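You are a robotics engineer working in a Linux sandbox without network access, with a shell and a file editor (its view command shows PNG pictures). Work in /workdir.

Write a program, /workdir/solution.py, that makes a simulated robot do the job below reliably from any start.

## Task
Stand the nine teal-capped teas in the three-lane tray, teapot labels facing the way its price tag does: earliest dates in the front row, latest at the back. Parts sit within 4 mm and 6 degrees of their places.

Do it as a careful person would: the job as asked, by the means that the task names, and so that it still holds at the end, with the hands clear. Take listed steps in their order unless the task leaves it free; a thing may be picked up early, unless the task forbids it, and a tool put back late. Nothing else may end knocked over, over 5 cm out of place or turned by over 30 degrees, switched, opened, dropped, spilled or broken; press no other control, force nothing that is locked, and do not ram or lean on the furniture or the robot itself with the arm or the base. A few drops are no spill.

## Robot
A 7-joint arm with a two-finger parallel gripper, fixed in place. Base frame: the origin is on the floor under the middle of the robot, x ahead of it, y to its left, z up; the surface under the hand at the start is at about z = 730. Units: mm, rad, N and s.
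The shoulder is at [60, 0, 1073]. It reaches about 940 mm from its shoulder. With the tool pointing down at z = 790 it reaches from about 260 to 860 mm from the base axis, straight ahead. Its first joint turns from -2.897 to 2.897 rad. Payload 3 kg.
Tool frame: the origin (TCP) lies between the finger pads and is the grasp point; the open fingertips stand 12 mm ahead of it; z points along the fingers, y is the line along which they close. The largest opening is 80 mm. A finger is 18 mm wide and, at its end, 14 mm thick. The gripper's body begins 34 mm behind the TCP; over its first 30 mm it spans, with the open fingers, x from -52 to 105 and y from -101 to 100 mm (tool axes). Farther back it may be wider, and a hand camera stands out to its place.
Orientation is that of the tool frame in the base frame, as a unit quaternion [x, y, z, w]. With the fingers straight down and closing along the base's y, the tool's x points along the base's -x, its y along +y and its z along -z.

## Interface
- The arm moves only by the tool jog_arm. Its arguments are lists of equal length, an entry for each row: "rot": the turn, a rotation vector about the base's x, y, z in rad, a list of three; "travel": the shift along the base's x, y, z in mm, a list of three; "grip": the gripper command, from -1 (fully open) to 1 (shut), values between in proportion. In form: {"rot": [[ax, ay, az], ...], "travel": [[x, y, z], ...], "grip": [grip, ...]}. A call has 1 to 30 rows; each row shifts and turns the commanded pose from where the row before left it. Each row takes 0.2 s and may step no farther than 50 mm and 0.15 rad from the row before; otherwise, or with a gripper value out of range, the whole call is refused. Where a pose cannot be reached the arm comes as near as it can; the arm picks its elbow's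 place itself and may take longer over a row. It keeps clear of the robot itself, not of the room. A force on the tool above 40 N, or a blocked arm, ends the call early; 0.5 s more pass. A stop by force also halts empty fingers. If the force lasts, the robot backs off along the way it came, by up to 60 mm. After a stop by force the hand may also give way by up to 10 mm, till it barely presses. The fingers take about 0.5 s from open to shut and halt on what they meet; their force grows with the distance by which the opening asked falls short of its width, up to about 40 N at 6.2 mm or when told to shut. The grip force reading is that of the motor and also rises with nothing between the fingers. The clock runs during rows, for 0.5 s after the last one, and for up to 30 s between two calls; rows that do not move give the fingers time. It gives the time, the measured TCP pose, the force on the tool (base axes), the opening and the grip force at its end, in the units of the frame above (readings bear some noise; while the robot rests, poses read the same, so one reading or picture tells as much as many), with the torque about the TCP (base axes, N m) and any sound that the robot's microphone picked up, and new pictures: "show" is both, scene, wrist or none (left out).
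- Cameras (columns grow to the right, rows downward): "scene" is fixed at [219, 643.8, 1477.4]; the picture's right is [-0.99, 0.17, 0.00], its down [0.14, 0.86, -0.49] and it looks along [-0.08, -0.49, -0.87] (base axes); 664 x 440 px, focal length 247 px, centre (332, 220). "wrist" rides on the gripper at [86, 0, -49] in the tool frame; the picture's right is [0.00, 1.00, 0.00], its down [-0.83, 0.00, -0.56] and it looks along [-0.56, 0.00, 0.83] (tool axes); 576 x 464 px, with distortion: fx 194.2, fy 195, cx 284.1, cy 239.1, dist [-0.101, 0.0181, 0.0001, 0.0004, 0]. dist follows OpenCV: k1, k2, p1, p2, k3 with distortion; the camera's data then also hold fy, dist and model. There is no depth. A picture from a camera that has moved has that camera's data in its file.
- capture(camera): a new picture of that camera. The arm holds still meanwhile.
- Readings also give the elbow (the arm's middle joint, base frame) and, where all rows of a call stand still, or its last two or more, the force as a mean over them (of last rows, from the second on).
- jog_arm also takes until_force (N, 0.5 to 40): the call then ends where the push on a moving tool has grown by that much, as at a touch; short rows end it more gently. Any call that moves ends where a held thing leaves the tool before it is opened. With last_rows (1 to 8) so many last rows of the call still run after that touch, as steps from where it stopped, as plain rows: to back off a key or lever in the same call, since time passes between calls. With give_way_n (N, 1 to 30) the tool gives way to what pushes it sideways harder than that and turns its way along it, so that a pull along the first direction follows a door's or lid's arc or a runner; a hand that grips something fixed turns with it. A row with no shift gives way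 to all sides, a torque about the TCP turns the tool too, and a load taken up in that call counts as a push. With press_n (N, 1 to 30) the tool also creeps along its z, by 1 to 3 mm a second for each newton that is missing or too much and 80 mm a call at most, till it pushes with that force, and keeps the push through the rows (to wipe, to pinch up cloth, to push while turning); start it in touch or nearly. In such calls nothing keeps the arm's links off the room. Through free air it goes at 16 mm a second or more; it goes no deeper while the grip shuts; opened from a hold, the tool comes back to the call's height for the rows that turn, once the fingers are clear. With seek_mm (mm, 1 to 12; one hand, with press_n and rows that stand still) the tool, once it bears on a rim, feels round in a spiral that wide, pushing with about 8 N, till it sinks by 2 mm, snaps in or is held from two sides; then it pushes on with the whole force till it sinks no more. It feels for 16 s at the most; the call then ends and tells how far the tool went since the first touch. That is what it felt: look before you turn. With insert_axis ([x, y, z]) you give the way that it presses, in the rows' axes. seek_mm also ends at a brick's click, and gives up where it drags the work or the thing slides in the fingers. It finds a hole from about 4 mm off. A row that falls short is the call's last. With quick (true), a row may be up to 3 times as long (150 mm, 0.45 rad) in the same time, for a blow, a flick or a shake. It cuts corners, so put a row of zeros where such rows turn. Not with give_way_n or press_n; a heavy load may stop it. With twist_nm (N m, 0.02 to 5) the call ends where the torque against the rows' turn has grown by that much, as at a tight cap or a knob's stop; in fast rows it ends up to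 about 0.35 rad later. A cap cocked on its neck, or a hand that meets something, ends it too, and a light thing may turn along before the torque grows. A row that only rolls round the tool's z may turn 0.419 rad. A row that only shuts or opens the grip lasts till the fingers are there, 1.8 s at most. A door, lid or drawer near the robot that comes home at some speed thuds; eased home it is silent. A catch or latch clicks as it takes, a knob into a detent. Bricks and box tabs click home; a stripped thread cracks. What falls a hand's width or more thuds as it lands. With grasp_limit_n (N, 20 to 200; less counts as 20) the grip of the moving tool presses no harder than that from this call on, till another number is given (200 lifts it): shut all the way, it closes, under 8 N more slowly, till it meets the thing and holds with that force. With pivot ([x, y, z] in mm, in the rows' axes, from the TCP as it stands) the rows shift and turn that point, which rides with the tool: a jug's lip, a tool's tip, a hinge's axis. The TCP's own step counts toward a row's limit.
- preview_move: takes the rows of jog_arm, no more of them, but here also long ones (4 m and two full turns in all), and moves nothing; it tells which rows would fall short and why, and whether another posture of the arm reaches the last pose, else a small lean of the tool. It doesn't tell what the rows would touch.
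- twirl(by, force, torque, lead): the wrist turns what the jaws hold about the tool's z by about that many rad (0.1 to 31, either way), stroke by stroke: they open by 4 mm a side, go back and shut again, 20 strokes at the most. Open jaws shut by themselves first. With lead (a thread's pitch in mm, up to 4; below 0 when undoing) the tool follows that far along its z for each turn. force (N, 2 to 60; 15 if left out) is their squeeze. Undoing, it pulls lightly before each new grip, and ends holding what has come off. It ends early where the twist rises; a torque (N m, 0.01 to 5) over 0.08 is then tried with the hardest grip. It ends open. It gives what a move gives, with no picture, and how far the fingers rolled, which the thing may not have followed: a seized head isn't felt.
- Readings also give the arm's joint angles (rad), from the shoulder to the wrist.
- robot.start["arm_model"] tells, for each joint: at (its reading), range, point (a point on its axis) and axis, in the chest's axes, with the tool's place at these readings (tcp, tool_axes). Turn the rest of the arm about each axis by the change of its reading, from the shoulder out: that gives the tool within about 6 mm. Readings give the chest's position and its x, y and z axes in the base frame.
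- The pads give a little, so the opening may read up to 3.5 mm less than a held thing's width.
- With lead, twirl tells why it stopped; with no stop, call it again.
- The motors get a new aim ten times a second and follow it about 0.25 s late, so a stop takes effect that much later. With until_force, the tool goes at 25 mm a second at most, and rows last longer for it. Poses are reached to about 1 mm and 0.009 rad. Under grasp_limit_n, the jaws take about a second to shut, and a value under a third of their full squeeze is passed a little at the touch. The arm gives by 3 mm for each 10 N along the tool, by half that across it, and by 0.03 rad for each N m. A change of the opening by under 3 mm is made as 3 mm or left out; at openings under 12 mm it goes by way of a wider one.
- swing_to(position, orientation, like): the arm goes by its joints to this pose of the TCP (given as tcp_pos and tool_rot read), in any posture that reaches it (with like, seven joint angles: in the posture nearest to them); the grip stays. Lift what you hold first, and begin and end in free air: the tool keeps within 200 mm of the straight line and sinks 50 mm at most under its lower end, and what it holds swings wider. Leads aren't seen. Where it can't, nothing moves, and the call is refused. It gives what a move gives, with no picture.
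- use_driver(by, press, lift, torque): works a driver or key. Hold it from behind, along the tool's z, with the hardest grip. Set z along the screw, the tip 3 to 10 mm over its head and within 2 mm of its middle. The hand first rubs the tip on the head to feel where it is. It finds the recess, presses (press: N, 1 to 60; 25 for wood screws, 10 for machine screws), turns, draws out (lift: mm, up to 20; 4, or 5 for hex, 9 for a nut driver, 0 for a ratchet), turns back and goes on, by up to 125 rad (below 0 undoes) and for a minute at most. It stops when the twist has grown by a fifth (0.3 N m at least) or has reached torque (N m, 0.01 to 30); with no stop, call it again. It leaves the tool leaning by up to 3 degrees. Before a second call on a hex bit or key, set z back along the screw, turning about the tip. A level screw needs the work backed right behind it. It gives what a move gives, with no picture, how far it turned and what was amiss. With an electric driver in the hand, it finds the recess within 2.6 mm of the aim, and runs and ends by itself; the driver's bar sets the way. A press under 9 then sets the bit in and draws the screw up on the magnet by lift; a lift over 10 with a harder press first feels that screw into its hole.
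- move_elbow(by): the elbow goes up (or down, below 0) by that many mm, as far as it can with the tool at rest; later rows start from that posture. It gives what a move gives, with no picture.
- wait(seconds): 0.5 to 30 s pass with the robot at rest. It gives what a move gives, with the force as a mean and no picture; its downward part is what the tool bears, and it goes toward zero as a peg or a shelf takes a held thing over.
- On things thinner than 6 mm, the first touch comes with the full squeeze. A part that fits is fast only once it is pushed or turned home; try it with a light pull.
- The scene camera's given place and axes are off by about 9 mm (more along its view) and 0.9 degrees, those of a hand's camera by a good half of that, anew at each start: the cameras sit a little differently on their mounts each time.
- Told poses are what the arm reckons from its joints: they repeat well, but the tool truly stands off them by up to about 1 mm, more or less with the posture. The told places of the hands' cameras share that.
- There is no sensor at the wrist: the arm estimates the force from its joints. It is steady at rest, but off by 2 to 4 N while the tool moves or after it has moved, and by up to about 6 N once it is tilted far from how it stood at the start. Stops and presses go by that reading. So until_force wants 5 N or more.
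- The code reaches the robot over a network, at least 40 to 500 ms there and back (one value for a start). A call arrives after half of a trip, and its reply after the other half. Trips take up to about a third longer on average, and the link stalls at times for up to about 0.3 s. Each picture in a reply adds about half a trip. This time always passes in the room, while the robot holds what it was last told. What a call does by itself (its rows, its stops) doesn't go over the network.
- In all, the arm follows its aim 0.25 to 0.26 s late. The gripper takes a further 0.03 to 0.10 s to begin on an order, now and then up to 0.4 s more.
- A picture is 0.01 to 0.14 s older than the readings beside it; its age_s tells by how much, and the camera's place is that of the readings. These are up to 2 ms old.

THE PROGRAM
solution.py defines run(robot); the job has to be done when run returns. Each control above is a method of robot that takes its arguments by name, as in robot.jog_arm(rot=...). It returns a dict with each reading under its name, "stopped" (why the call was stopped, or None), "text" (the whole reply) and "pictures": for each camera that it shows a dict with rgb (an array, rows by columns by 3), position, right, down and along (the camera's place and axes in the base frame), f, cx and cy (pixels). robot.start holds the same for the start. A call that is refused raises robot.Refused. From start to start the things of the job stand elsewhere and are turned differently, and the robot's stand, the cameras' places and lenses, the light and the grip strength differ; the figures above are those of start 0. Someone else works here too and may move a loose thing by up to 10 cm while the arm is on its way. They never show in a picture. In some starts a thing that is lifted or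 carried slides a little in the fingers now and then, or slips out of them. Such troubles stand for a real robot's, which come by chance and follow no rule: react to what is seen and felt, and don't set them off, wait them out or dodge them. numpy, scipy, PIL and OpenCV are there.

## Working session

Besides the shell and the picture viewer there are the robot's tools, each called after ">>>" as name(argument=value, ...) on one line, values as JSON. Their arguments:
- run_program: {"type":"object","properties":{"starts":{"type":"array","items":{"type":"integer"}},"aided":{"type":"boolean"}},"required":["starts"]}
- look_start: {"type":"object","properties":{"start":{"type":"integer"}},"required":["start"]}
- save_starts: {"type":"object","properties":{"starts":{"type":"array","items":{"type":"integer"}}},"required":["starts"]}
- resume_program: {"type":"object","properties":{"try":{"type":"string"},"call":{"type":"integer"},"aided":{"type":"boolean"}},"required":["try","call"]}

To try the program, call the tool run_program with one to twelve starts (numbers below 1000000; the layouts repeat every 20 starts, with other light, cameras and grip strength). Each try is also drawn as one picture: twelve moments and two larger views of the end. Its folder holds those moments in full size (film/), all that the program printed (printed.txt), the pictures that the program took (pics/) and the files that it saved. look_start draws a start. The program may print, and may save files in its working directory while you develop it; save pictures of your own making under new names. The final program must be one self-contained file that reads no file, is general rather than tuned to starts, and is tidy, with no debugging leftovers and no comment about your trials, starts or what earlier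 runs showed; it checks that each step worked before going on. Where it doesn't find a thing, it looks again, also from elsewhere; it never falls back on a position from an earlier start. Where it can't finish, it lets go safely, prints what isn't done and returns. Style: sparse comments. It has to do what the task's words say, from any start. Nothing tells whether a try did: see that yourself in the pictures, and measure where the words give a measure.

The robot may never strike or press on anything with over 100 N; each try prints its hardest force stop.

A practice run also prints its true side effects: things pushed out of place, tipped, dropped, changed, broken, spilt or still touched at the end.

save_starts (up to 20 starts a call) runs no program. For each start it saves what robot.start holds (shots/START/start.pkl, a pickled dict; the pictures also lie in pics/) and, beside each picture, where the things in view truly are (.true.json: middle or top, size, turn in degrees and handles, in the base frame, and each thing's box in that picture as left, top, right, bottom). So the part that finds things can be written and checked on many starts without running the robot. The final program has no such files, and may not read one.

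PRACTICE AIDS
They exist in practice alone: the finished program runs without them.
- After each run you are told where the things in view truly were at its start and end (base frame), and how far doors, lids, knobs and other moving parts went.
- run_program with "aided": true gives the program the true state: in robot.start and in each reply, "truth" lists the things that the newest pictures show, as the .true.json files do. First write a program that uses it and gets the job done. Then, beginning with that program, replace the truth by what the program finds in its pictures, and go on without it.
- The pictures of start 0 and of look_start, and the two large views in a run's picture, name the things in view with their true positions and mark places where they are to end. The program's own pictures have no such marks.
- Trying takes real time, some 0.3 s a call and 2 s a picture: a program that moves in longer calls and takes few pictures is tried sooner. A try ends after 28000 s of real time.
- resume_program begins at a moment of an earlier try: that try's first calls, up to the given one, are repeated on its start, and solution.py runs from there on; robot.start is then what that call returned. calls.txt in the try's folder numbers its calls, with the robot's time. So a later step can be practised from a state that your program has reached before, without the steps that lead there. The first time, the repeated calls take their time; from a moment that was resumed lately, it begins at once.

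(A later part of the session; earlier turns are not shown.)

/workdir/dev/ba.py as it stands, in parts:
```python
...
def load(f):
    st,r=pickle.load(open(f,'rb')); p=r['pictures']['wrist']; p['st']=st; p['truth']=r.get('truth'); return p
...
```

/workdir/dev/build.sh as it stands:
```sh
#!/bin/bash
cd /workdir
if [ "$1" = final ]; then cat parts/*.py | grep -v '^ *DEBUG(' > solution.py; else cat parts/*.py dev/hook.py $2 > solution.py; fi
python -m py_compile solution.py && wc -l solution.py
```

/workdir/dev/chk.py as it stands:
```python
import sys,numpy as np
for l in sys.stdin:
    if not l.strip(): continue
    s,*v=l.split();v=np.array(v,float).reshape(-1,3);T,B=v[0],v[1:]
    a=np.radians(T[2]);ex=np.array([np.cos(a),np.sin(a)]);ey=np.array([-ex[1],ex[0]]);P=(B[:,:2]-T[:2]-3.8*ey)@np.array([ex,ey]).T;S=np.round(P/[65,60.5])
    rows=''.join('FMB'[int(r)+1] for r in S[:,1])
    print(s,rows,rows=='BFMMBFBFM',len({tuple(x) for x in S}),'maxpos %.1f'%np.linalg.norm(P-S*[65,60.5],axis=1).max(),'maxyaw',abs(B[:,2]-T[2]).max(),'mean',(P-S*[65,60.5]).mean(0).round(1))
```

View /workdir/runs/016_start100/film.png

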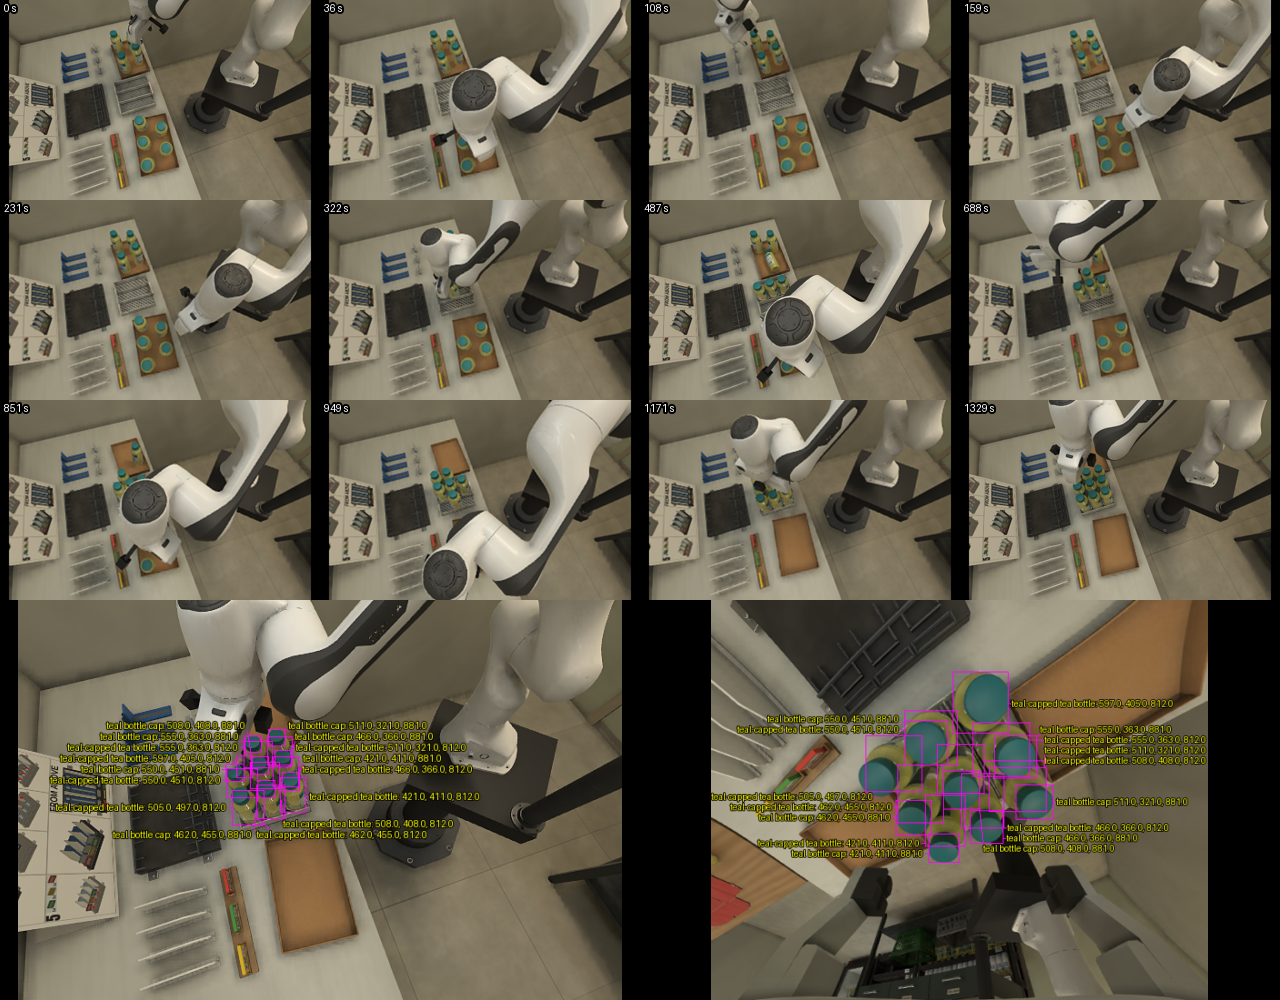

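>>> run_program(starts=[2010,3131,4252,5373,6494,7615,8736,9857,10978,12099])

```text
start 2010: the program ran to its end; ended at 1153 s after 579 calls; force stops 0; side effects: divider tipped; divider tipped; divider tipped; divider tipped; divider was pushed out of place; divider was pushed out of place; picture: runs/017_start2010/film.png
truly, at the start (base frame, mm): teal-capped tea bottle middle [164.0, 607.0, 807.0], turned 144.0 degrees; teal-capped tea bottle middle [215.0, 531.0, 807.0], turned 19.0 degrees; teal-capped tea bottle middle [266.0, 456.0, 807.0], turned 104.0 degrees; teal-capped tea bottle middle [117.0, 519.0, 807.0], turned -176.0 degrees; teal-capped tea bottle middle [168.0, 444.0, 807.0], turned 129.0 degrees; teal-capped tea bottle middle [576.0, 201.0, 807.0], turned 166.0 degrees; teal-capped tea bottle middle [695.0, 88.0, 807.0], turned -19.0 degrees; teal-capped tea bottle middle [611.0, 46.0, 807.0], turned 126.0 degrees; teal-capped tea bottle middle [539.0, 115.0, 807.0], turned 66.0 degrees; teal bottle cap middle [576.0, 201.0, 875.0], turned 166.0 degrees; teal bottle cap middle [266.0, 456.0, 875.0], turned 104.0 degrees; teal bottle cap middle [539.0, 115.0, 875.0], turned 66.0 degrees; three-lane tray middle [399.0, 300.0, 753.0], turned -45.0 degrees; teal bottle cap middle [168.0, 444.0, 875.0], turned 129.0 degrees; teal bottle cap middle [215.0, 531.0, 875.0], turned 19.0 degrees; teal bottle cap middle [611.0, 46.0, 875.0], turned 126.0 degrees
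truly, at the end (base frame, mm): teal-capped tea bottle middle [398.0, 391.0, 812.0], turned -44.0 degrees; teal-capped tea bottle middle [313.0, 306.0, 812.0], turned -44.0 degrees; teal-capped tea bottle middle [401.0, 303.0, 812.0], turned -45.0 degrees; teal-capped tea bottle middle [355.0, 348.0, 812.0], turned -44.0 degrees; teal-capped tea bottle middle [444.0, 345.0, 812.0], turned -44.0 degrees; teal-capped tea bottle middle [359.0, 260.0, 812.0], turned -45.0 degrees; teal-capped tea bottle middle [491.0, 301.0, 812.0], turned -45.0 degrees; teal-capped tea bottle middle [405.0, 213.0, 812.0], turned -46.0 degrees; teal-capped tea bottle middle [448.0, 258.0, 812.0], turned -44.0 degrees; teal bottle cap middle [401.0, 303.0, 881.0], turned -45.0 degrees; teal bottle cap middle [444.0, 345.0, 881.0], turned -44.0 degrees; teal bottle cap middle [359.0, 260.0, 881.0], turned -45.0 degrees; teal bottle cap middle [355.0, 348.0, 881.0], turned -44.0 degrees; teal bottle cap middle [448.0, 258.0, 881.0], turned -44.0 degrees; teal bottle cap middle [398.0, 391.0, 881.0], turned -44.0 degrees; teal bottle cap middle [313.0, 306.0, 881.0], turned -44.0 degrees
Looking again: stopped in row 7: the held thing left the tool; the commanded pose is now the measured one
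Looking again: stopped in row 6: the held thing left the tool; the commanded pose is now the measured one
Looking again: stopped in row 13: the held thing left the tool; the commanded pose is now the measured one
All nine teas stand in the tray, earliest dates in front.

start 3131: the program ran to its end; ended at 716 s after 368 calls; force stops 0; side effects: none; picture: runs/017_start3131/film.png
truly, at the start (base frame, mm): teal-capped tea bottle middle [126.0, 685.0, 807.0], turned 165.0 degrees; teal-capped tea bottle middle [201.0, 633.0, 807.0], turned 40.0 degrees; teal-capped tea bottle middle [275.0, 581.0, 807.0], turned 125.0 degrees; teal-capped tea bottle middle [113.0, 586.0, 807.0], turned -155.0 degrees; teal-capped tea bottle middle [188.0, 534.0, 807.0], turned 150.0 degrees; teal-capped tea bottle middle [585.0, 244.0, 807.0], turned 167.0 degrees; teal-capped tea bottle middle [706.0, 134.0, 807.0], turned -18.0 degrees; teal-capped tea bottle middle [623.0, 90.0, 807.0], turned 127.0 degrees; teal-capped tea bottle middle [549.0, 158.0, 807.0], turned 67.0 degrees; teal bottle cap middle [623.0, 90.0, 875.0], turned 127.0 degrees; teal bottle cap middle [549.0, 158.0, 875.0], turned 67.0 degrees; teal bottle cap middle [706.0, 134.0, 875.0], turned -18.0 degrees; teal bottle cap middle [585.0, 244.0, 875.0], turned 167.0 degrees; shallow tea case middle [616.0, 157.0, 743.0], turned -43.0 degrees
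truly, at the end (base frame, mm): teal-capped tea bottle middle [398.0, 463.0, 812.0], turned -46.0 degrees; teal-capped tea bottle middle [313.0, 377.0, 812.0], turned -46.0 degrees; teal-capped tea bottle middle [401.0, 373.0, 812.0], turned -45.0 degrees; teal-capped tea bottle middle [355.0, 420.0, 812.0], turned -46.0 degrees; teal-capped tea bottle middle [444.0, 416.0, 812.0], turned -44.0 degrees; teal-capped tea bottle middle [359.0, 330.0, 812.0], turned -46.0 degrees; teal-capped tea bottle middle [490.0, 369.0, 812.0], turned -45.0 degrees; teal-capped tea bottle middle [405.0, 285.0, 812.0], turned -45.0 degrees; teal-capped tea bottle middle [448.0, 327.0, 812.0], turned -45.0 degrees; teal bottle cap middle [401.0, 373.0, 881.0], turned -45.0 degrees; teal bottle cap middle [444.0, 416.0, 881.0], turned -44.0 degrees; teal bottle cap middle [359.0, 330.0, 881.0], turned -46.0 degrees; teal bottle cap middle [355.0, 420.0, 881.0], turned -46.0 degrees; teal bottle cap middle [448.0, 327.0, 881.0], turned -45.0 degrees; teal bottle cap middle [405.0, 285.0, 881.0], turned -45.0 degrees; teal bottle cap middle [313.0, 377.0, 881.0], turned -46.0 degrees
All nine teas stand in the tray, earliest dates in front.

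start 4252: the program ran to its end; ended at 670 s after 368 calls; force stops 0; side effects: none; picture: runs/017_start4252/film.png
truly, at the start (base frame, mm): teal-capped tea bottle middle [294.0, 710.0, 807.0], turned 148.0 degrees; teal-capped tea bottle middle [350.0, 638.0, 807.0], turned 23.0 degrees; teal-capped tea bottle middle [406.0, 567.0, 807.0], turned 108.0 degrees; teal-capped tea bottle middle [253.0, 620.0, 807.0], turned -172.0 degrees; teal-capped tea bottle middle [309.0, 548.0, 807.0], turned 133.0 degrees; teal-capped tea bottle middle [744.0, 262.0, 807.0], turned 156.0 degrees; teal-capped tea bottle middle [841.0, 130.0, 807.0], turned -29.0 degrees; teal-capped tea bottle middle [751.0, 103.0, 807.0], turned 116.0 degrees; teal-capped tea bottle middle [692.0, 184.0, 807.0], turned 56.0 degrees; teal bottle cap middle [692.0, 184.0, 875.0], turned 56.0 degrees; three-lane tray middle [541.0, 371.0, 753.0], turned -45.0 degrees; teal bottle cap middle [744.0, 262.0, 875.0], turned 156.0 degrees; teal bottle cap middle [751.0, 103.0, 875.0], turned 116.0 degrees; teal bottle cap middle [406.0, 567.0, 875.0], turned 108.0 degrees; teal bottle cap middle [309.0, 548.0, 875.0], turned 133.0 degrees; shallow tea case middle [757.0, 170.0, 743.0], turned -54.0 degrees
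truly, at the end (base frame, mm): teal-capped tea bottle middle [539.0, 461.0, 812.0], turned -46.0 degrees; teal-capped tea bottle middle [454.0, 377.0, 812.0], turned -46.0 degrees; teal-capped tea bottle middle [544.0, 373.0, 812.0], turned -45.0 degrees; teal-capped tea bottle middle [498.0, 419.0, 812.0], turned -45.0 degrees; teal-capped tea bottle middle [587.0, 415.0, 812.0], turned -45.0 degrees; teal-capped tea bottle middle [501.0, 331.0, 812.0], turned -46.0 degrees; teal-capped tea bottle middle [632.0, 370.0, 812.0], turned -46.0 degrees; teal-capped tea bottle middle [546.0, 285.0, 812.0], turned -46.0 degrees; teal-capped tea bottle middle [589.0, 327.0, 812.0], turned -45.0 degrees; teal bottle cap middle [544.0, 373.0, 881.0], turned -45.0 degrees; teal bottle cap middle [501.0, 331.0, 881.0], turned -46.0 degrees; teal bottle cap middle [587.0, 415.0, 881.0], turned -45.0 degrees; teal bottle cap middle [498.0, 419.0, 881.0], turned -45.0 degrees; teal bottle cap middle [589.0, 327.0, 881.0], turned -45.0 degrees; teal bottle cap middle [539.0, 461.0, 881.0], turned -46.0 degrees; teal bottle cap middle [546.0, 285.0, 881.0], turned -46.0 degrees
All nine teas stand in the tray, earliest dates in front.

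start 5373: the program ran to its end; ended at 685 s after 413 calls; force stops 0; side effects: none; picture: runs/017_start5373/film.png
truly, at the start (base frame, mm): teal-capped tea bottle middle [83.0, 577.0, 807.0], turned 163.0 degrees; teal-capped tea bottle middle [156.0, 523.0, 807.0], turned 38.0 degrees; teal-capped tea bottle middle [228.0, 468.0, 807.0], turned 123.0 degrees; teal-capped tea bottle middle [66.0, 480.0, 807.0], turned -157.0 degrees; teal-capped tea bottle middle [139.0, 425.0, 807.0], turned 148.0 degrees; teal-capped tea bottle middle [565.0, 180.0, 807.0], turned 151.0 degrees; teal-capped tea bottle middle [650.0, 40.0, 807.0], turned -34.0 degrees; teal-capped tea bottle middle [558.0, 22.0, 807.0], turned 111.0 degrees; teal-capped tea bottle middle [506.0, 108.0, 807.0], turned 51.0 degrees; teal bottle cap middle [565.0, 180.0, 875.0], turned 151.0 degrees; teal bottle cap middle [506.0, 108.0, 875.0], turned 51.0 degrees; teal bottle cap middle [228.0, 468.0, 875.0], turned 123.0 degrees; three-lane tray middle [328.0, 300.0, 753.0], turned -45.0 degrees; teal bottle cap middle [558.0, 22.0, 875.0], turned 111.0 degrees; teal bottle cap middle [139.0, 425.0, 875.0], turned 148.0 degrees; front stop middle [605.0, 258.0, 756.0], turned -45.0 degrees
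truly, at the end (base frame, mm): teal-capped tea bottle middle [327.0, 391.0, 812.0], turned -44.0 degrees; teal-capped tea bottle middle [242.0, 305.0, 812.0], turned -45.0 degrees; teal-capped tea bottle middle [331.0, 304.0, 812.0], turned -44.0 degrees; teal-capped tea bottle middle [285.0, 348.0, 812.0], turned -45.0 degrees; teal-capped tea bottle middle [373.0, 345.0, 812.0], turned -43.0 degrees; teal-capped tea bottle middle [288.0, 260.0, 812.0], turned -46.0 degrees; teal-capped tea bottle middle [420.0, 300.0, 812.0], turned -46.0 degrees; teal-capped tea bottle middle [335.0, 215.0, 812.0], turned -46.0 degrees; teal-capped tea bottle middle [377.0, 258.0, 812.0], turned -45.0 degrees; teal bottle cap middle [331.0, 304.0, 881.0], turned -44.0 degrees; teal bottle cap middle [373.0, 345.0, 881.0], turned -43.0 degrees; teal bottle cap middle [288.0, 260.0, 881.0], turned -46.0 degrees; teal bottle cap middle [377.0, 258.0, 881.0], turned -45.0 degrees; teal bottle cap middle [285.0, 348.0, 881.0], turned -45.0 degrees; teal bottle cap middle [327.0, 391.0, 881.0], turned -44.0 degrees; teal bottle cap middle [242.0, 305.0, 881.0], turned -45.0 degrees
All nine teas stand in the tray, earliest dates in front.

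start 6494: the program ran to its end; ended at 641 s after 349 calls; force stops 0; side effects: none; picture: runs/017_start6494/film.png
truly, at the start (base frame, mm): teal-capped tea bottle middle [323.0, 646.0, 807.0], turned 146.0 degrees; teal-capped tea bottle middle [377.0, 573.0, 807.0], turned 21.0 degrees; teal-capped tea bottle middle [431.0, 499.0, 807.0], turned 106.0 degrees; teal-capped tea bottle middle [279.0, 557.0, 807.0], turned -174.0 degrees; teal-capped tea bottle middle [333.0, 484.0, 807.0], turned 131.0 degrees; teal-capped tea bottle middle [698.0, 240.0, 807.0], turned 168.0 degrees; teal-capped tea bottle middle [819.0, 130.0, 807.0], turned -17.0 degrees; teal-capped tea bottle middle [736.0, 86.0, 807.0], turned 128.0 degrees; teal-capped tea bottle middle [662.0, 154.0, 807.0], turned 68.0 degrees; teal bottle cap middle [662.0, 154.0, 875.0], turned 68.0 degrees; teal bottle cap middle [736.0, 86.0, 875.0], turned 128.0 degrees; teal bottle cap middle [698.0, 240.0, 875.0], turned 168.0 degrees; teal bottle cap middle [819.0, 130.0, 875.0], turned -17.0 degrees; shallow tea case middle [729.0, 152.0, 743.0], turned -42.0 degrees
truly, at the end (base frame, mm): teal-capped tea bottle middle [540.0, 462.0, 812.0], turned -46.0 degrees; teal-capped tea bottle middle [455.0, 377.0, 812.0], turned -46.0 degrees; teal-capped tea bottle middle [543.0, 373.0, 812.0], turned -45.0 degrees; teal-capped tea bottle middle [497.0, 420.0, 812.0], turned -45.0 degrees; teal-capped tea bottle middle [585.0, 416.0, 812.0], turned -45.0 degrees; teal-capped tea bottle middle [500.0, 331.0, 812.0], turned -46.0 degrees; teal-capped tea bottle middle [630.0, 370.0, 812.0], turned -45.0 degrees; teal-capped tea bottle middle [546.0, 285.0, 812.0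], turned -45.0 degrees; teal-capped tea bottle middle [589.0, 328.0, 812.0], turned -45.0 degrees; teal bottle cap middle [543.0, 373.0, 881.0], turned -45.0 degrees; teal bottle cap middle [585.0, 416.0, 881.0], turned -45.0 degrees; teal bottle cap middle [500.0, 331.0, 881.0], turned -46.0 degrees; teal bottle cap middle [497.0, 420.0, 881.0], turned -45.0 degrees; teal bottle cap middle [589.0, 328.0, 881.0], turned -45.0 degrees; teal bottle cap middle [630.0, 370.0, 881.0], turned -45.0 degrees; teal bottle cap middle [540.0, 462.0, 881.0], turned -46.0 degrees
All nine teas stand in the tray, earliest dates in front.

start 7615: the program ran to its end; ended at 636 s after 359 calls; force stops 0; side effects: none; picture: runs/017_start7615/film.png
truly, at the start (base frame, mm): teal-capped tea bottle middle [194.0, 663.0, 807.0], turned 172.0 degrees; teal-capped tea bottle middle [275.0, 620.0, 807.0], turned 47.0 degrees; teal-capped tea bottle middle [355.0, 578.0, 807.0], turned 132.0 degrees; teal-capped tea bottle middle [194.0, 564.0, 807.0], turned -148.0 degrees; teal-capped tea bottle middle [274.0, 521.0, 807.0], turned 157.0 degrees; teal-capped tea bottle middle [681.0, 237.0, 807.0], turned 172.0 degrees; teal-capped tea bottle middle [809.0, 136.0, 807.0], turned -13.0 degrees; teal-capped tea bottle middle [730.0, 86.0, 807.0], turned 132.0 degrees; teal-capped tea bottle middle [651.0, 148.0, 807.0], turned 72.0 degrees; teal bottle cap middle [194.0, 564.0, 875.0], turned -148.0 degrees; teal bottle cap middle [274.0, 521.0, 875.0], turned 157.0 degrees; teal bottle cap middle [194.0, 663.0, 875.0], turned 172.0 degrees; teal bottle cap middle [275.0, 620.0, 875.0], turned 47.0 degrees; teal bottle cap middle [355.0, 578.0, 875.0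], turned 132.0 degrees; shallow tea case middle [254.0, 581.0, 743.0], turned -28.0 degrees; green lane tag middle [368.0, 700.0, 757.0], turned -45.0 degrees
truly, at the end (base frame, mm): teal-capped tea bottle middle [470.0, 462.0, 812.0], turned -46.0 degrees; teal-capped tea bottle middle [384.0, 376.0, 812.0], turned -46.0 degrees; teal-capped tea bottle middle [473.0, 374.0, 812.0], turned -45.0 degrees; teal-capped tea bottle middle [428.0, 420.0, 812.0], turned -46.0 degrees; teal-capped tea bottle middle [515.0, 416.0, 812.0], turned -45.0 degrees; teal-capped tea bottle middle [430.0, 330.0, 812.0], turned -44.0 degrees; teal-capped tea bottle middle [561.0, 370.0, 812.0], turned -45.0 degrees; teal-capped tea bottle middle [476.0, 283.0, 812.0], turned -45.0 degrees; teal-capped tea bottle middle [519.0, 327.0, 812.0], turned -46.0 degrees; teal bottle cap middle [473.0, 374.0, 881.0], turned -45.0 degrees; teal bottle cap middle [430.0, 330.0, 881.0], turned -44.0 degrees; teal bottle cap middle [515.0, 416.0, 881.0], turned -45.0 degrees; teal bottle cap middle [428.0, 420.0, 881.0], turned -46.0 degrees; teal bottle cap middle [519.0, 327.0, 881.0], turned -46.0 degrees; teal bottle cap middle [384.0, 376.0, 881.0], turned -46.0 degrees; teal bottle cap middle [470.0, 462.0, 881.0], turned -46.0 degrees
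All nine teas stand in the tray, earliest dates in front.

start 8736: the program ran to its end; ended at 742 s after 427 calls; force stops 0; side effects: none; picture: runs/017_start8736/film.png
truly, at the start (base frame, mm): teal-capped tea bottle middle [188.0, 658.0, 807.0], turned 156.0 degrees; teal-capped tea bottle middle [254.0, 595.0, 807.0], turned 31.0 degrees; teal-capped tea bottle middle [319.0, 531.0, 807.0], turned 116.0 degrees; teal-capped tea bottle middle [160.0, 563.0, 807.0], turned -164.0 degrees; teal-capped tea bottle middle [225.0, 500.0, 807.0], turned 141.0 degrees; teal-capped tea bottle middle [632.0, 200.0, 807.0], turned 156.0 degrees; teal-capped tea bottle middle [729.0, 68.0, 807.0], turned -29.0 degrees; teal-capped tea bottle middle [639.0, 42.0, 807.0], turned 116.0 degrees; teal-capped tea bottle middle [580.0, 123.0, 807.0], turned 56.0 degrees; teal bottle cap middle [319.0, 531.0, 875.0], turned 116.0 degrees; teal bottle cap middle [225.0, 500.0, 875.0], turned 141.0 degrees; teal bottle cap middle [254.0, 595.0, 875.0], turned 31.0 degrees; teal bottle cap middle [160.0, 563.0, 875.0], turned -164.0 degrees; teal bottle cap middle [188.0, 658.0, 875.0], turned 156.0 degrees; red lane tag middle [395.0, 602.0, 757.0], turned -45.0 degrees; shallow tea case middle [223.0, 563.0, 743.0], turned -44.0 degrees
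truly, at the end (base frame, mm): teal-capped tea bottle middle [433.0, 427.0, 812.0], turned -45.0 degrees; teal-capped tea bottle middle [349.0, 342.0, 812.0], turned -46.0 degrees; teal-capped tea bottle middle [438.0, 338.0, 812.0], turned -45.0 degrees; teal-capped tea bottle middle [391.0, 385.0, 812.0], turned -45.0 degrees; teal-capped tea bottle middle [480.0, 379.0, 812.0], turned -45.0 degrees; teal-capped tea bottle middle [395.0, 295.0, 812.0], turned -45.0 degrees; teal-capped tea bottle middle [526.0, 335.0, 812.0], turned -44.0 degrees; teal-capped tea bottle middle [442.0, 249.0, 812.0], turned -46.0 degrees; teal-capped tea bottle middle [483.0, 293.0, 812.0], turned -44.0 degrees; teal bottle cap middle [438.0, 338.0, 881.0], turned -45.0 degrees; teal bottle cap middle [480.0, 379.0, 881.0], turned -45.0 degrees; teal bottle cap middle [395.0, 295.0, 881.0], turned -45.0 degrees; teal bottle cap middle [483.0, 293.0, 881.0], turned -44.0 degrees; teal bottle cap middle [391.0, 385.0, 881.0], turned -45.0 degrees; teal bottle cap middle [349.0, 342.0, 881.0], turned -46.0 degrees; teal bottle cap middle [442.0, 249.0, 881.0], turned -46.0 degrees
Looking again: stopped in row 7: the held thing left the tool; the commanded pose is now the measured one
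Looking again: stopped in row 7: the held thing left the tool; the commanded pose is now the measured one
All nine teas stand in the tray, earliest dates in front.

start 9857: the program ran to its end; ended at 642 s after 383 calls; force stops 0; side effects: none; picture: runs/017_start9857/film.png
truly, at the start (base frame, mm): teal-capped tea bottle middle [142.0, 574.0, 807.0], turned 172.0 degrees; teal-capped tea bottle middle [222.0, 532.0, 807.0], turned 47.0 degrees; teal-capped tea bottle middle [303.0, 489.0, 807.0], turned 132.0 degrees; teal-capped tea bottle middle [141.0, 475.0, 807.0], turned -148.0 degrees; teal-capped tea bottle middle [221.0, 432.0, 807.0], turned 157.0 degrees; teal-capped tea bottle middle [638.0, 159.0, 807.0], turned 153.0 degrees; teal-capped tea bottle middle [728.0, 22.0, 807.0], turned -32.0 degrees; teal-capped tea bottle middle [637.0, 1.0, 807.0], turned 113.0 degrees; teal-capped tea bottle middle [582.0, 85.0, 807.0], turned 53.0 degrees; teal bottle cap middle [141.0, 475.0, 875.0], turned -148.0 degrees; teal bottle cap middle [221.0, 432.0, 875.0], turned 157.0 degrees; teal bottle cap middle [222.0, 532.0, 875.0], turned 47.0 degrees; teal bottle cap middle [142.0, 574.0, 875.0], turned 172.0 degrees; teal bottle cap middle [303.0, 489.0, 875.0], turned 132.0 degrees; shallow tea case middle [202.0, 493.0, 743.0], turned -28.0 degrees; green lane tag middle [332.0, 594.0, 757.0], turned -45.0 degrees
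truly, at the end (base frame, mm): teal-capped tea bottle middle [433.0, 356.0, 812.0], turned -45.0 degrees; teal-capped tea bottle middle [349.0, 271.0, 812.0], turned -46.0 degrees; teal-capped tea bottle middle [436.0, 267.0, 812.0], turned -46.0 degrees; teal-capped tea bottle middle [392.0, 314.0, 812.0], turned -46.0 degrees; teal-capped tea bottle middle [480.0, 310.0, 812.0], turned -46.0 degrees; teal-capped tea bottle middle [394.0, 226.0, 812.0], turned -46.0 degrees; teal-capped tea bottle middle [526.0, 265.0, 812.0], turned -45.0 degrees; teal-capped tea bottle middle [441.0, 179.0, 812.0], turned -45.0 degrees; teal-capped tea bottle middle [483.0, 221.0, 812.0], turned -46.0 degrees; teal bottle cap middle [436.0, 267.0, 881.0], turned -46.0 degrees; teal bottle cap middle [394.0, 226.0, 881.0], turned -46.0 degrees; teal bottle cap middle [480.0, 310.0, 881.0], turned -46.0 degrees; teal bottle cap middle [392.0, 314.0, 881.0], turned -46.0 degrees; teal bottle cap middle [483.0, 221.0, 881.0], turned -46.0 degrees; teal bottle cap middle [433.0, 356.0, 881.0], turned -45.0 degrees; teal bottle cap middle [349.0, 271.0, 881.0], turned -46.0 degrees
Looking again: the tray is not where it was
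All nine teas stand in the tray, earliest dates in front.

start 10978: the program ran to its end; ended at 580 s after 358 calls; force stops 0; side effects: none; picture: runs/017_start10978/film.png
truly, at the start (base frame, mm): teal-capped tea bottle middle [558.0, 294.0, 807.0], turned 97.0 degrees; teal-capped tea bottle middle [537.0, 206.0, 807.0], turned -28.0 degrees; teal-capped tea bottle middle [516.0, 117.0, 807.0], turned 57.0 degrees; teal-capped tea bottle middle [462.0, 270.0, 807.0], turned 137.0 degrees; teal-capped tea bottle middle [441.0, 182.0, 807.0], turned 82.0 degrees; teal-capped tea bottle middle [578.0, -294.0, 807.0], turned 113.0 degrees; teal-capped tea bottle middle [558.0, -456.0, 807.0], turned -72.0 degrees; teal-capped tea bottle middle [475.0, -414.0, 807.0], turned 73.0 degrees; teal-capped tea bottle middle [487.0, -314.0, 807.0], turned 13.0 degrees; teal bottle cap middle [487.0, -314.0, 875.0], turned 13.0 degrees; teal bottle cap middle [578.0, -294.0, 875.0], turned 113.0 degrees; teal bottle cap middle [516.0, 117.0, 875.0], turned 57.0 degrees; teal bottle cap middle [475.0, -414.0, 875.0], turned 73.0 degrees; three-lane tray middle [495.0, -70.0, 753.0], turned -90.0 degrees; teal bottle cap middle [441.0, 182.0, 875.0], turned 82.0 degrees; teal bottle cap middle [558.0, -456.0, 875.0], turned -72.0 degrees
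truly, at the end (base frame, mm): teal-capped tea bottle middle [558.0, -4.0, 812.0], turned -90.0 degrees; teal-capped tea bottle middle [437.0, -4.0, 812.0], turned -90.0 degrees; teal-capped tea bottle middle [498.0, -70.0, 812.0], turned -90.0 degrees; teal-capped tea bottle middle [498.0, -5.0, 812.0], turned -91.0 degrees; teal-capped tea bottle middle [558.0, -69.0, 812.0], turned -89.0 degrees; teal-capped tea bottle middle [438.0, -71.0, 812.0], turned -90.0 degrees; teal-capped tea bottle middle [559.0, -135.0, 812.0], turned -90.0 degrees; teal-capped tea bottle middle [438.0, -135.0, 812.0], turned -90.0 degrees; teal-capped tea bottle middle [498.0, -135.0, 812.0], turned -90.0 degrees; teal bottle cap middle [498.0, -70.0, 881.0], turned -90.0 degrees; teal bottle cap middle [438.0, -71.0, 881.0], turned -90.0 degrees; teal bottle cap middle [558.0, -69.0, 881.0], turned -89.0 degrees; teal bottle cap middle [498.0, -5.0, 881.0], turned -91.0 degrees; teal bottle cap middle [498.0, -135.0, 881.0], turned -90.0 degrees; teal bottle cap middle [558.0, -4.0, 881.0], turned -90.0 degrees; teal bottle cap middle [437.0, -4.0, 881.0], turned -90.0 degrees
All nine teas stand in the tray, earliest dates in front.

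start 12099: the program ran to its end; ended at 658 s after 371 calls; force stops 0; side effects: none; picture: runs/017_start12099/film.png
truly, at the start (base frame, mm): teal-capped tea bottle middle [163.0, 673.0, 807.0], turned 156.0 degrees; teal-capped tea bottle middle [229.0, 611.0, 807.0], turned 31.0 degrees; teal-capped tea bottle middle [295.0, 548.0, 807.0], turned 116.0 degrees; teal-capped tea bottle middle [135.0, 578.0, 807.0], turned -164.0 degrees; teal-capped tea bottle middle [201.0, 515.0, 807.0], turned 141.0 degrees; teal-capped tea bottle middle [647.0, 247.0, 807.0], turned 165.0 degrees; teal-capped tea bottle middle [762.0, 131.0, 807.0], turned -20.0 degrees; teal-capped tea bottle middle [677.0, 91.0, 807.0], turned 125.0 degrees; teal-capped tea bottle middle [606.0, 162.0, 807.0], turned 65.0 degrees; teal bottle cap middle [295.0, 548.0, 875.0], turned 116.0 degrees; teal bottle cap middle [201.0, 515.0, 875.0], turned 141.0 degrees; teal bottle cap middle [229.0, 611.0, 875.0], turned 31.0 degrees; teal bottle cap middle [135.0, 578.0, 875.0], turned -164.0 degrees; teal bottle cap middle [163.0, 673.0, 875.0], turned 156.0 degrees; three-lane tray middle [399.0, 371.0, 753.0], turned -45.0 degrees; red lane tag middle [359.0, 638.0, 757.0], turned -45.0 degrees
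truly, at the end (base frame, mm): teal-capped tea bottle middle [398.0, 462.0, 812.0], turned -45.0 degrees; teal-capped tea bottle middle [313.0, 377.0, 812.0], turned -46.0 degrees; teal-capped tea bottle middle [401.0, 374.0, 812.0], turned -45.0 degrees; teal-capped tea bottle middle [356.0, 419.0, 812.0], turned -44.0 degrees; teal-capped tea bottle middle [445.0, 416.0, 812.0], turned -44.0 degrees; teal-capped tea bottle middle [360.0, 331.0, 812.0], turned -46.0 degrees; teal-capped tea bottle middle [490.0, 369.0, 812.0], turned -45.0 degrees; teal-capped tea bottle middle [406.0, 285.0, 812.0], turned -45.0 degrees; teal-capped tea bottle middle [448.0, 328.0, 812.0], turned -45.0 degrees; teal bottle cap middle [401.0, 374.0, 881.0], turned -45.0 degrees; teal bottle cap middle [360.0, 331.0, 881.0], turned -46.0 degrees; teal bottle cap middle [445.0, 416.0, 881.0], turned -44.0 degrees; teal bottle cap middle [356.0, 419.0, 881.0], turned -44.0 degrees; teal bottle cap middle [448.0, 328.0, 881.0], turned -45.0 degrees; teal bottle cap middle [490.0, 369.0, 881.0], turned -45.0 degrees; teal bottle cap middle [313.0, 377.0, 881.0], turned -46.0 degrees
All nine teas stand in the tray, earliest dates in front.
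```

View /workdir/runs/017_start2010/film.png

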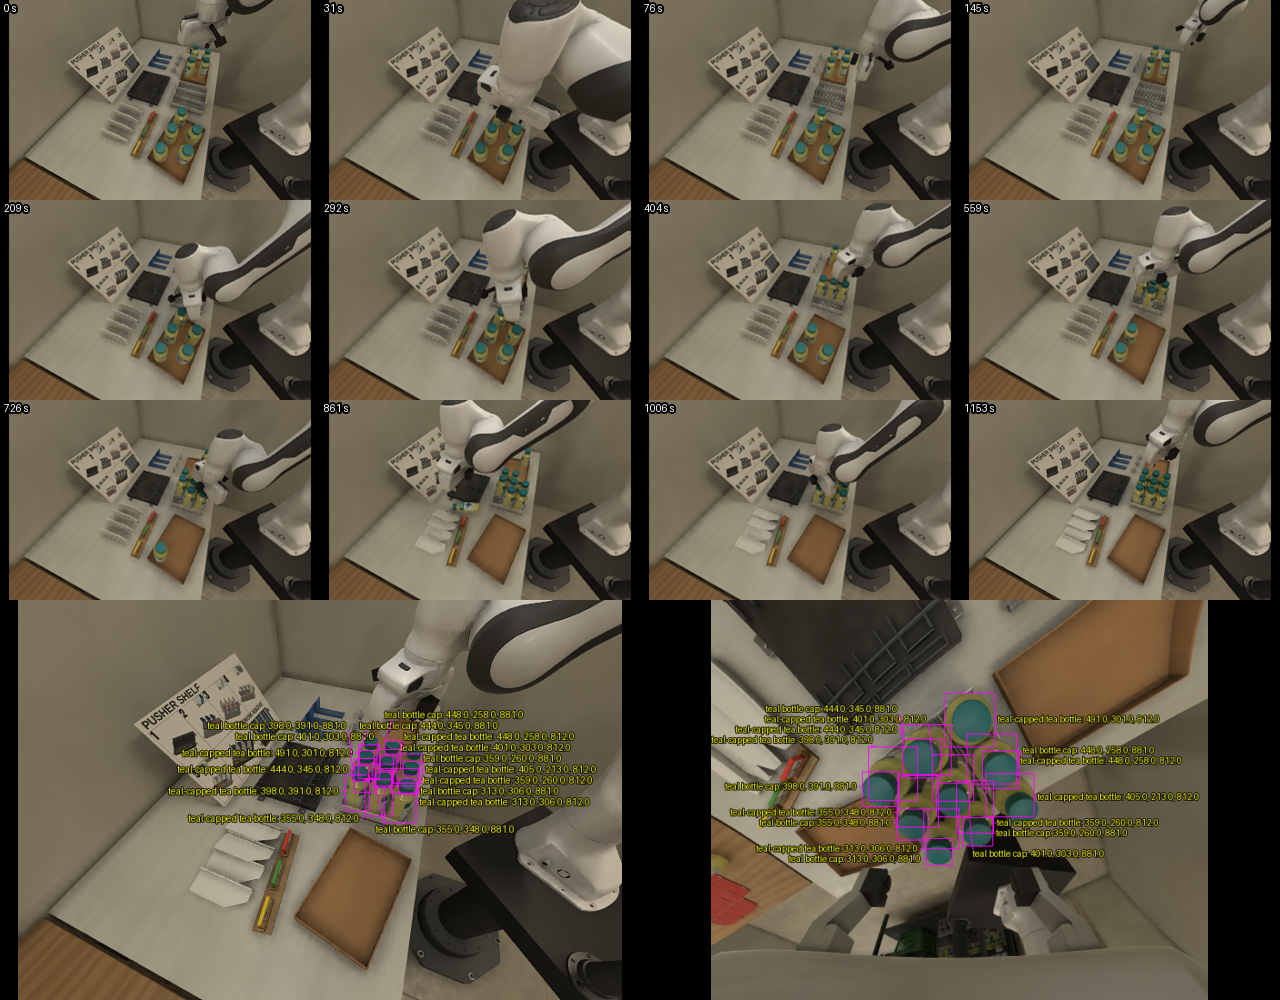

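```bash
cd /workdir && python dev/chk.py <<'E'
2010 399 300 -45 398 391 -44 313 306 -44 401 303 -45 355 348 -44 444 345 -44 359 260 -45 491 301 -45 405 213 -46 448 258 -44
3131 399 371 -45 398 463 -46 313 377 -46 401 373 -45 355 420 -46 444 416 -44 359 330 -46 490 369 -45 405 285 -45 448 327 -45
4252 541 371 -45 539 461 -46 454 377 -46 544 373 -45 498 419 -45 587 415 -45 501 331 -46 632 370 -46 546 285 -46 589 327 -45
5373 328 300 -45 327 391 -44 242 305 -45 331 304 -44 285 348 -45 373 345 -43 288 260 -46 420 300 -46 335 215 -46 377 258 -45
6494 541 371 -45 540 462 -46 455 377 -46 543 373 -45 497 420 -45 585 416 -45 500 331 -46 630 370 -45 546 285 -45 589 328 -45
7615 470 371 -45 470 462 -46 384 376 -46 473 374 -45 428 420 -46 515 416 -45 430 330 -44 561 370 -45 476 283 -45 519 327 -46
8736 435 336 -45 433 427 -45 349 342 -46 438 338 -45 391 385 -45 480 379 -45 395 295 -45 526 335 -44 442 249 -46 483 293 -44
9857 435 265 -45 433 356 -45 349 271 -46 436 267 -46 392 314 -46 480 310 -46 394 226 -46 526 265 -45 441 179 -45 483 221 -46
10978 495 -70 -90 558 -4 -90 437 -4 -90 498 -70 -90 498 -5 -91 558 -69 -89 438 -71 -90 559 -135 -90 438 -135 -90 498 -135 -90
12099 399 371 -45 398 462 -45 313 377 -46 401 374 -45 356 419 -44 445 416 -44 360 331 -46 490 369 -45 406 285 -45 448 328 -45
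E
ls runs/017_start2010/pics | grep scene.png; ls runs/017_start2010/pics | tail -2; grep -v "capture$\|jog_arm$\|swing_to$" runs/017_start2010/calls.txt | cut -c1-150
```

```text
2010 BFMMBFBFM True 9 maxpos 1.6 maxyaw 1.0 mean [-0.2 -0. ]
3131 BFMMBFBFM True 9 maxpos 1.6 maxyaw 1.0 mean [ 0.1 -0.4]
4252 BFMMBFBFM True 9 maxpos 2.1 maxyaw 1.0 mean [ 0.2 -0.7]
5373 BFMMBFBFM True 9 maxpos 1.5 maxyaw 2.0 mean [0.  0.3]
6494 BFMMBFBFM True 9 maxpos 2.5 maxyaw 1.0 mean [-0.5 -0.7]
7615 BFMMBFBFM True 9 maxpos 1.9 maxyaw 1.0 mean [ 0.5 -0.3]
8736 BFMMBFBFM True 9 maxpos 2.5 maxyaw 1.0 mean [ 0.2 -0.6]
9857 BFMMBFBFM True 9 maxpos 1.8 maxyaw 1.0 mean [-0.4 -0.4]
10978 BFMMBFBFM True 9 maxpos 1.6 maxyaw 1.0 mean [-0.2 -0.8]
12099 BFMMBFBFM True 9 maxpos 1.6 maxyaw 1.0 mean [ 0.3 -0. ]
000_scene.png
002_scene.png
452_scene.png
635_wrist.json
635_wrist.png
431 889.5 s preview_move
```

```bash
cd /workdir && python - <<'E'
import glob,cv2,numpy as np,json
fs=sorted(glob.glob('runs/017_start2010/pics/*.png'));i=[k for k,f in enumerate(fs) if '452_scene' in f][0]
sel=fs[i-8:i+1];print([f[-13:-4] for f in sel])
for f in sel[:3]: print(json.load(open(f[:-3]+'json'))['position'])
ims=[cv2.resize(cv2.imread(f),(576,464)) for f in (sel[1],sel[6],sel[7])]
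s=cv2.imread(sel[-1])[120:420,200:572];ims.append(cv2.resize(s,(576,464),interpolation=cv2.INTER_CUBIC))
cv2.imwrite('dev/m.png',np.vstack([np.hstack(ims[:2]),np.hstack(ims[2:])]))
E
grep -h -B3 "left the tool" runs/0*/log.txt | grep "jog_arm" | grep -B1 "left the" | grep -v '^--' | sed -E 's/\] \[[^]]*\] \[/] [/' | cut -c1-110 | paste - - | tail -22
```

```text
['422_wrist', '426_wrist', '435_wrist', '438_wrist', '441_wrist', '444_wrist', '447_wrist', '451_wrist', '452_scene']
[119.6, 532.4, 971.5]
[120.6, 531.9, 972.4]
[556.6, 105.3, 1061.9]
221 jog_arm 396.1 [261.0, 689.0, 872.9] [0.1, 0.6, 2.0] 38.9 	222 jog_arm 397.6 [261.1, 688.7, 923.9] [0.0, -1.0, 1.0] 0.0 stopped in row 6: the held thing left the tool; t
218 jog_arm 411.4 [340.8, 512.8, 926.2] [-1.3, 1.3, 0.6] 0.0 stopped in row 13: the held thing left the tool; 	338 jog_arm 774.2 [195.0, 615.4, 872.3] [2.0, -2.9, 1.9] 39.6 
339 jog_arm 776.1 [195.3, 616.1, 923.8] [0.0, -1.9, 0.7] 0.0 stopped in row 6: the held thing left the tool; t	669 jog_arm 1556.7 [384.5, 306.0, 877.7] [0.5, -2.1, 2.0] 38.9 
670 jog_arm 1558.7 [384.1, 305.8, 923.9] [1.5, 0.0, 0.3] 0.0 stopped in row 7: the held thing left the tool; t	141 jog_arm 276.1 [134.9, 577.6, 873.0] [-0.9, 0.1, 2.5] 39.5 
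142 jog_arm 277.6 [134.9, 577.6, 922.4] [-0.3, 0.2, -0.9] 0.0 stopped in row 6: the held thing left the tool; 	264 jog_arm 425.6 [372.9, 434.0, 924.1] [-1.8, 2.0, -1.1] 0.0 stopped in row 9: the held thing left the tool; 
164 jog_arm 294.5 [221.8, 433.1, 872.8] [-0.1, -0.6, 1.7] 39.5 	165 jog_arm 296.6 [222.1, 433.3, 924.3] [0.6, -0.1, 0.5] 27.7 stopped in row 7: the held thing left the tool; 
300 jog_arm 509.2 [142.9, 575.0, 872.2] [0.2, 0.4, 1.7] 39.1 	301 jog_arm 510.6 [142.9, 574.4, 921.1] [0.1, 0.5, -1.1] 28.9 stopped in row 6: the held thing left the tool; 
220 jog_arm 390.6 [578.7, -293.4, 872.6] [-2.9, -0.7, -0.7] 39.4 	221 jog_arm 392.4 [578.3, -293.5, 924.3] [-2.5, -1.4, -1.3] 0.0 stopped in row 7: the held thing left the tool
158 jog_arm 297.8 [550.4, 178.8, 873.2] [-1.7, 0.5, 0.0] 39.6 	159 jog_arm 299.4 [550.1, 178.7, 923.2] [-1.3, 0.3, -2.3] 0.0 stopped in row 6: the held thing left the tool; 
197 jog_arm 371.6 [551.3, 178.9, 873.0] [-1.2, -1.8, -0.1] 39.6 	198 jog_arm 373.1 [550.9, 178.8, 919.2] [-2.2, -1.2, -1.2] 0.0 stopped in row 5: the held thing left the tool;
104 jog_arm 209.2 [261.1, 607.6, 874.6] [0.8, 0.5, 2.0] 39.6 	105 jog_arm 211.1 [260.7, 607.0, 924.7] [0.4, -0.5, 0.7] 0.0 stopped in row 7: the held thing left the tool; t
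106 jog_arm 212.1 [260.8, 607.1, 924.7] [0.2, -0.7, 0.8] 0.0 	172 jog_arm 313.1 [242.0, 472.2, 924.1] [0.4, 0.6, -1.3] 0.0 stopped in row 6: the held thing left the tool; t
```

View /workdir/dev/m.png

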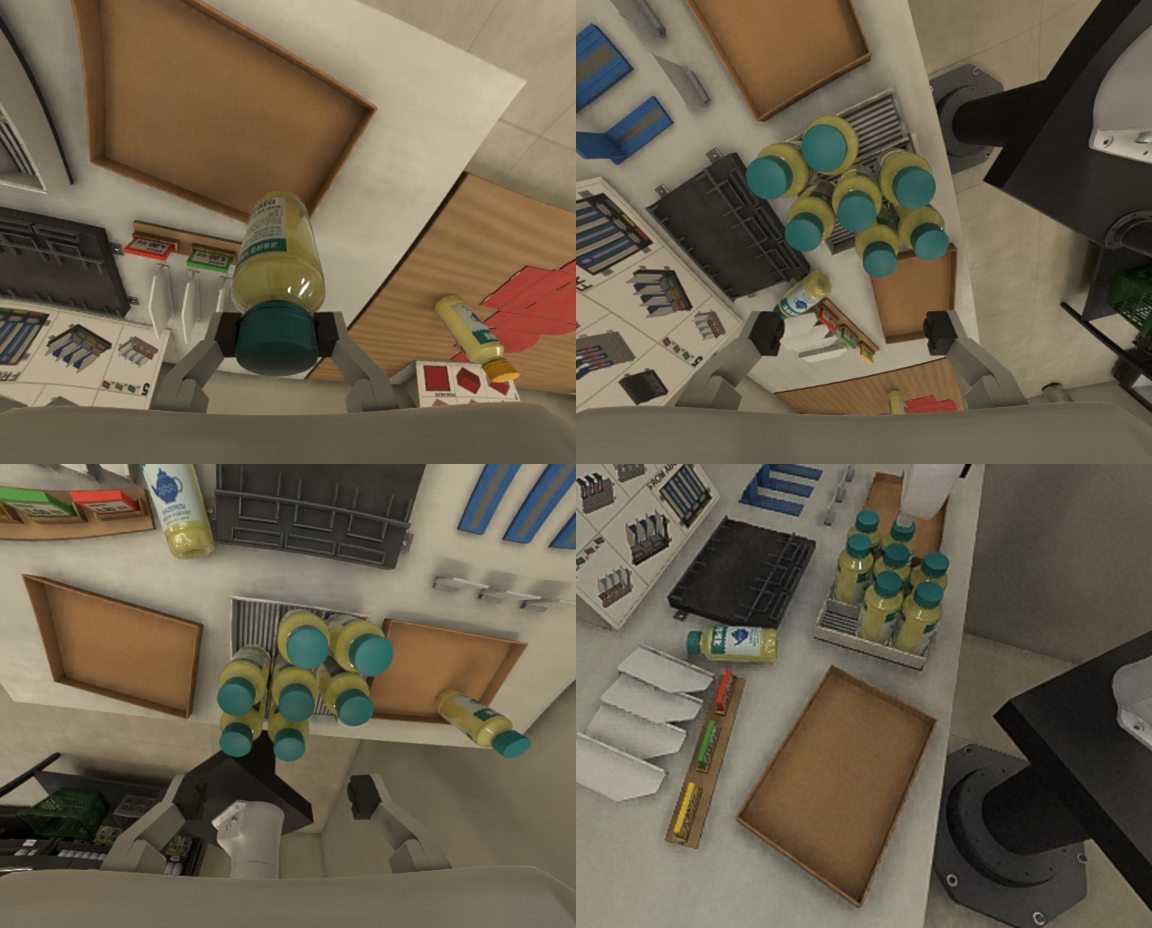

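```bash
cd /workdir && cmp solution.py dev/final_v1.py && dev/build.sh
```

```text
1577 solution.py
```

>>> run_program(starts=[463,9857], aided=true)

```text
start 463: the program ran to its end; ended at 907 s after 530 calls; force stops 0; side effects: none; picture: runs/018_start463/film.png
truly, at the start (base frame, mm): teal-capped tea bottle middle [254.0, 747.0, 807.0], turned 150.0 degrees; teal-capped tea bottle middle [313.0, 677.0, 807.0], turned 25.0 degrees; teal-capped tea bottle middle [372.0, 608.0, 807.0], turned 110.0 degrees; teal-capped tea bottle middle [216.0, 655.0, 807.0], turned -170.0 degrees; teal-capped tea bottle middle [275.0, 586.0, 807.0], turned 135.0 degrees; teal-capped tea bottle middle [640.0, 291.0, 807.0], turned 169.0 degrees; teal-capped tea bottle middle [763.0, 182.0, 807.0], turned -16.0 degrees; teal-capped tea bottle middle [680.0, 137.0, 807.0], turned 129.0 degrees; teal-capped tea bottle middle [605.0, 204.0, 807.0], turned 69.0 degrees; teal bottle cap middle [275.0, 586.0, 875.0], turned 135.0 degrees; teal bottle cap middle [372.0, 608.0, 875.0], turned 110.0 degrees; teal bottle cap middle [313.0, 677.0, 875.0], turned 25.0 degrees; teal bottle cap middle [216.0, 655.0, 875.0], turned -170.0 degrees; three-lane tray middle [470.0, 442.0, 753.0], turned -45.0 degrees; teal bottle cap middle [640.0, 291.0, 875.0], turned 169.0 degrees; teal bottle cap middle [605.0, 204.0, 875.0], turned 69.0 degrees
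truly, at the end (base frame, mm): teal-capped tea bottle middle [470.0, 532.0, 812.0], turned -46.0 degrees; teal-capped tea bottle middle [386.0, 448.0, 812.0], turned -45.0 degrees; teal-capped tea bottle middle [473.0, 444.0, 812.0], turned -45.0 degrees; teal-capped tea bottle middle [427.0, 491.0, 812.0], turned -46.0 degrees; teal-capped tea bottle middle [515.0, 486.0, 812.0], turned -45.0 degrees; teal-capped tea bottle middle [431.0, 402.0, 812.0], turned -46.0 degrees; teal-capped tea bottle middle [561.0, 442.0, 812.0], turned -45.0 degrees; teal-capped tea bottle middle [476.0, 356.0, 812.0], turned -46.0 degrees; teal-capped tea bottle middle [519.0, 400.0, 812.0], turned -44.0 degrees; teal bottle cap middle [473.0, 444.0, 881.0], turned -45.0 degrees; teal bottle cap middle [515.0, 486.0, 881.0], turned -45.0 degrees; teal bottle cap middle [431.0, 402.0, 881.0], turned -46.0 degrees; teal bottle cap middle [519.0, 400.0, 881.0], turned -44.0 degrees; teal bottle cap middle [427.0, 491.0, 881.0], turned -46.0 degrees; teal bottle cap middle [386.0, 448.0, 881.0], turned -45.0 degrees; teal bottle cap middle [470.0, 532.0, 881.0], turned -46.0 degrees
Looking again: stopped in row 11: the held thing left the tool; the commanded pose is now the measured one
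Looking again: stopped in row 7: the held thing left the tool; the commanded pose is now the measured one
All nine teas stand in the tray, earliest dates in front.

start 9857: the program ran to its end; ended at 659 s after 401 calls; force stops 0; side effects: none; picture: runs/018_start9857/film.png
truly, at the start (base frame, mm): teal-capped tea bottle middle [142.0, 574.0, 807.0], turned 172.0 degrees; teal-capped tea bottle middle [222.0, 532.0, 807.0], turned 47.0 degrees; teal-capped tea bottle middle [303.0, 489.0, 807.0], turned 132.0 degrees; teal-capped tea bottle middle [141.0, 475.0, 807.0], turned -148.0 degrees; teal-capped tea bottle middle [221.0, 432.0, 807.0], turned 157.0 degrees; teal-capped tea bottle middle [638.0, 159.0, 807.0], turned 153.0 degrees; teal-capped tea bottle middle [728.0, 22.0, 807.0], turned -32.0 degrees; teal-capped tea bottle middle [637.0, 1.0, 807.0], turned 113.0 degrees; teal-capped tea bottle middle [582.0, 85.0, 807.0], turned 53.0 degrees; teal bottle cap middle [141.0, 475.0, 875.0], turned -148.0 degrees; teal bottle cap middle [221.0, 432.0, 875.0], turned 157.0 degrees; teal bottle cap middle [222.0, 532.0, 875.0], turned 47.0 degrees; teal bottle cap middle [142.0, 574.0, 875.0], turned 172.0 degrees; teal bottle cap middle [303.0, 489.0, 875.0], turned 132.0 degrees; shallow tea case middle [202.0, 493.0, 743.0], turned -28.0 degrees; green lane tag middle [332.0, 594.0, 757.0], turned -45.0 degrees
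truly, at the end (base frame, mm): teal-capped tea bottle middle [434.0, 357.0, 812.0], turned -45.0 degrees; teal-capped tea bottle middle [348.0, 270.0, 812.0], turned -45.0 degrees; teal-capped tea bottle middle [438.0, 266.0, 812.0], turned -46.0 degrees; teal-capped tea bottle middle [390.0, 314.0, 812.0], turned -45.0 degrees; teal-capped tea bottle middle [480.0, 310.0, 812.0], turned -45.0 degrees; teal-capped tea bottle middle [395.0, 225.0, 812.0], turned -46.0 degrees; teal-capped tea bottle middle [526.0, 265.0, 812.0], turned -45.0 degrees; teal-capped tea bottle middle [441.0, 178.0, 812.0], turned -46.0 degrees; teal-capped tea bottle middle [483.0, 221.0, 812.0], turned -45.0 degrees; teal bottle cap middle [438.0, 266.0, 881.0], turned -46.0 degrees; teal bottle cap middle [395.0, 225.0, 881.0], turned -46.0 degrees; teal bottle cap middle [480.0, 310.0, 881.0], turned -45.0 degrees; teal bottle cap middle [483.0, 221.0, 881.0], turned -45.0 degrees; teal bottle cap middle [390.0, 314.0, 881.0], turned -45.0 degrees; teal bottle cap middle [348.0, 270.0, 881.0], turned -45.0 degrees; teal bottle cap middle [441.0, 178.0, 881.0], turned -46.0 degrees
Looking again: the tray is not where it was
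All nine teas stand in the tray, earliest dates in front.
```

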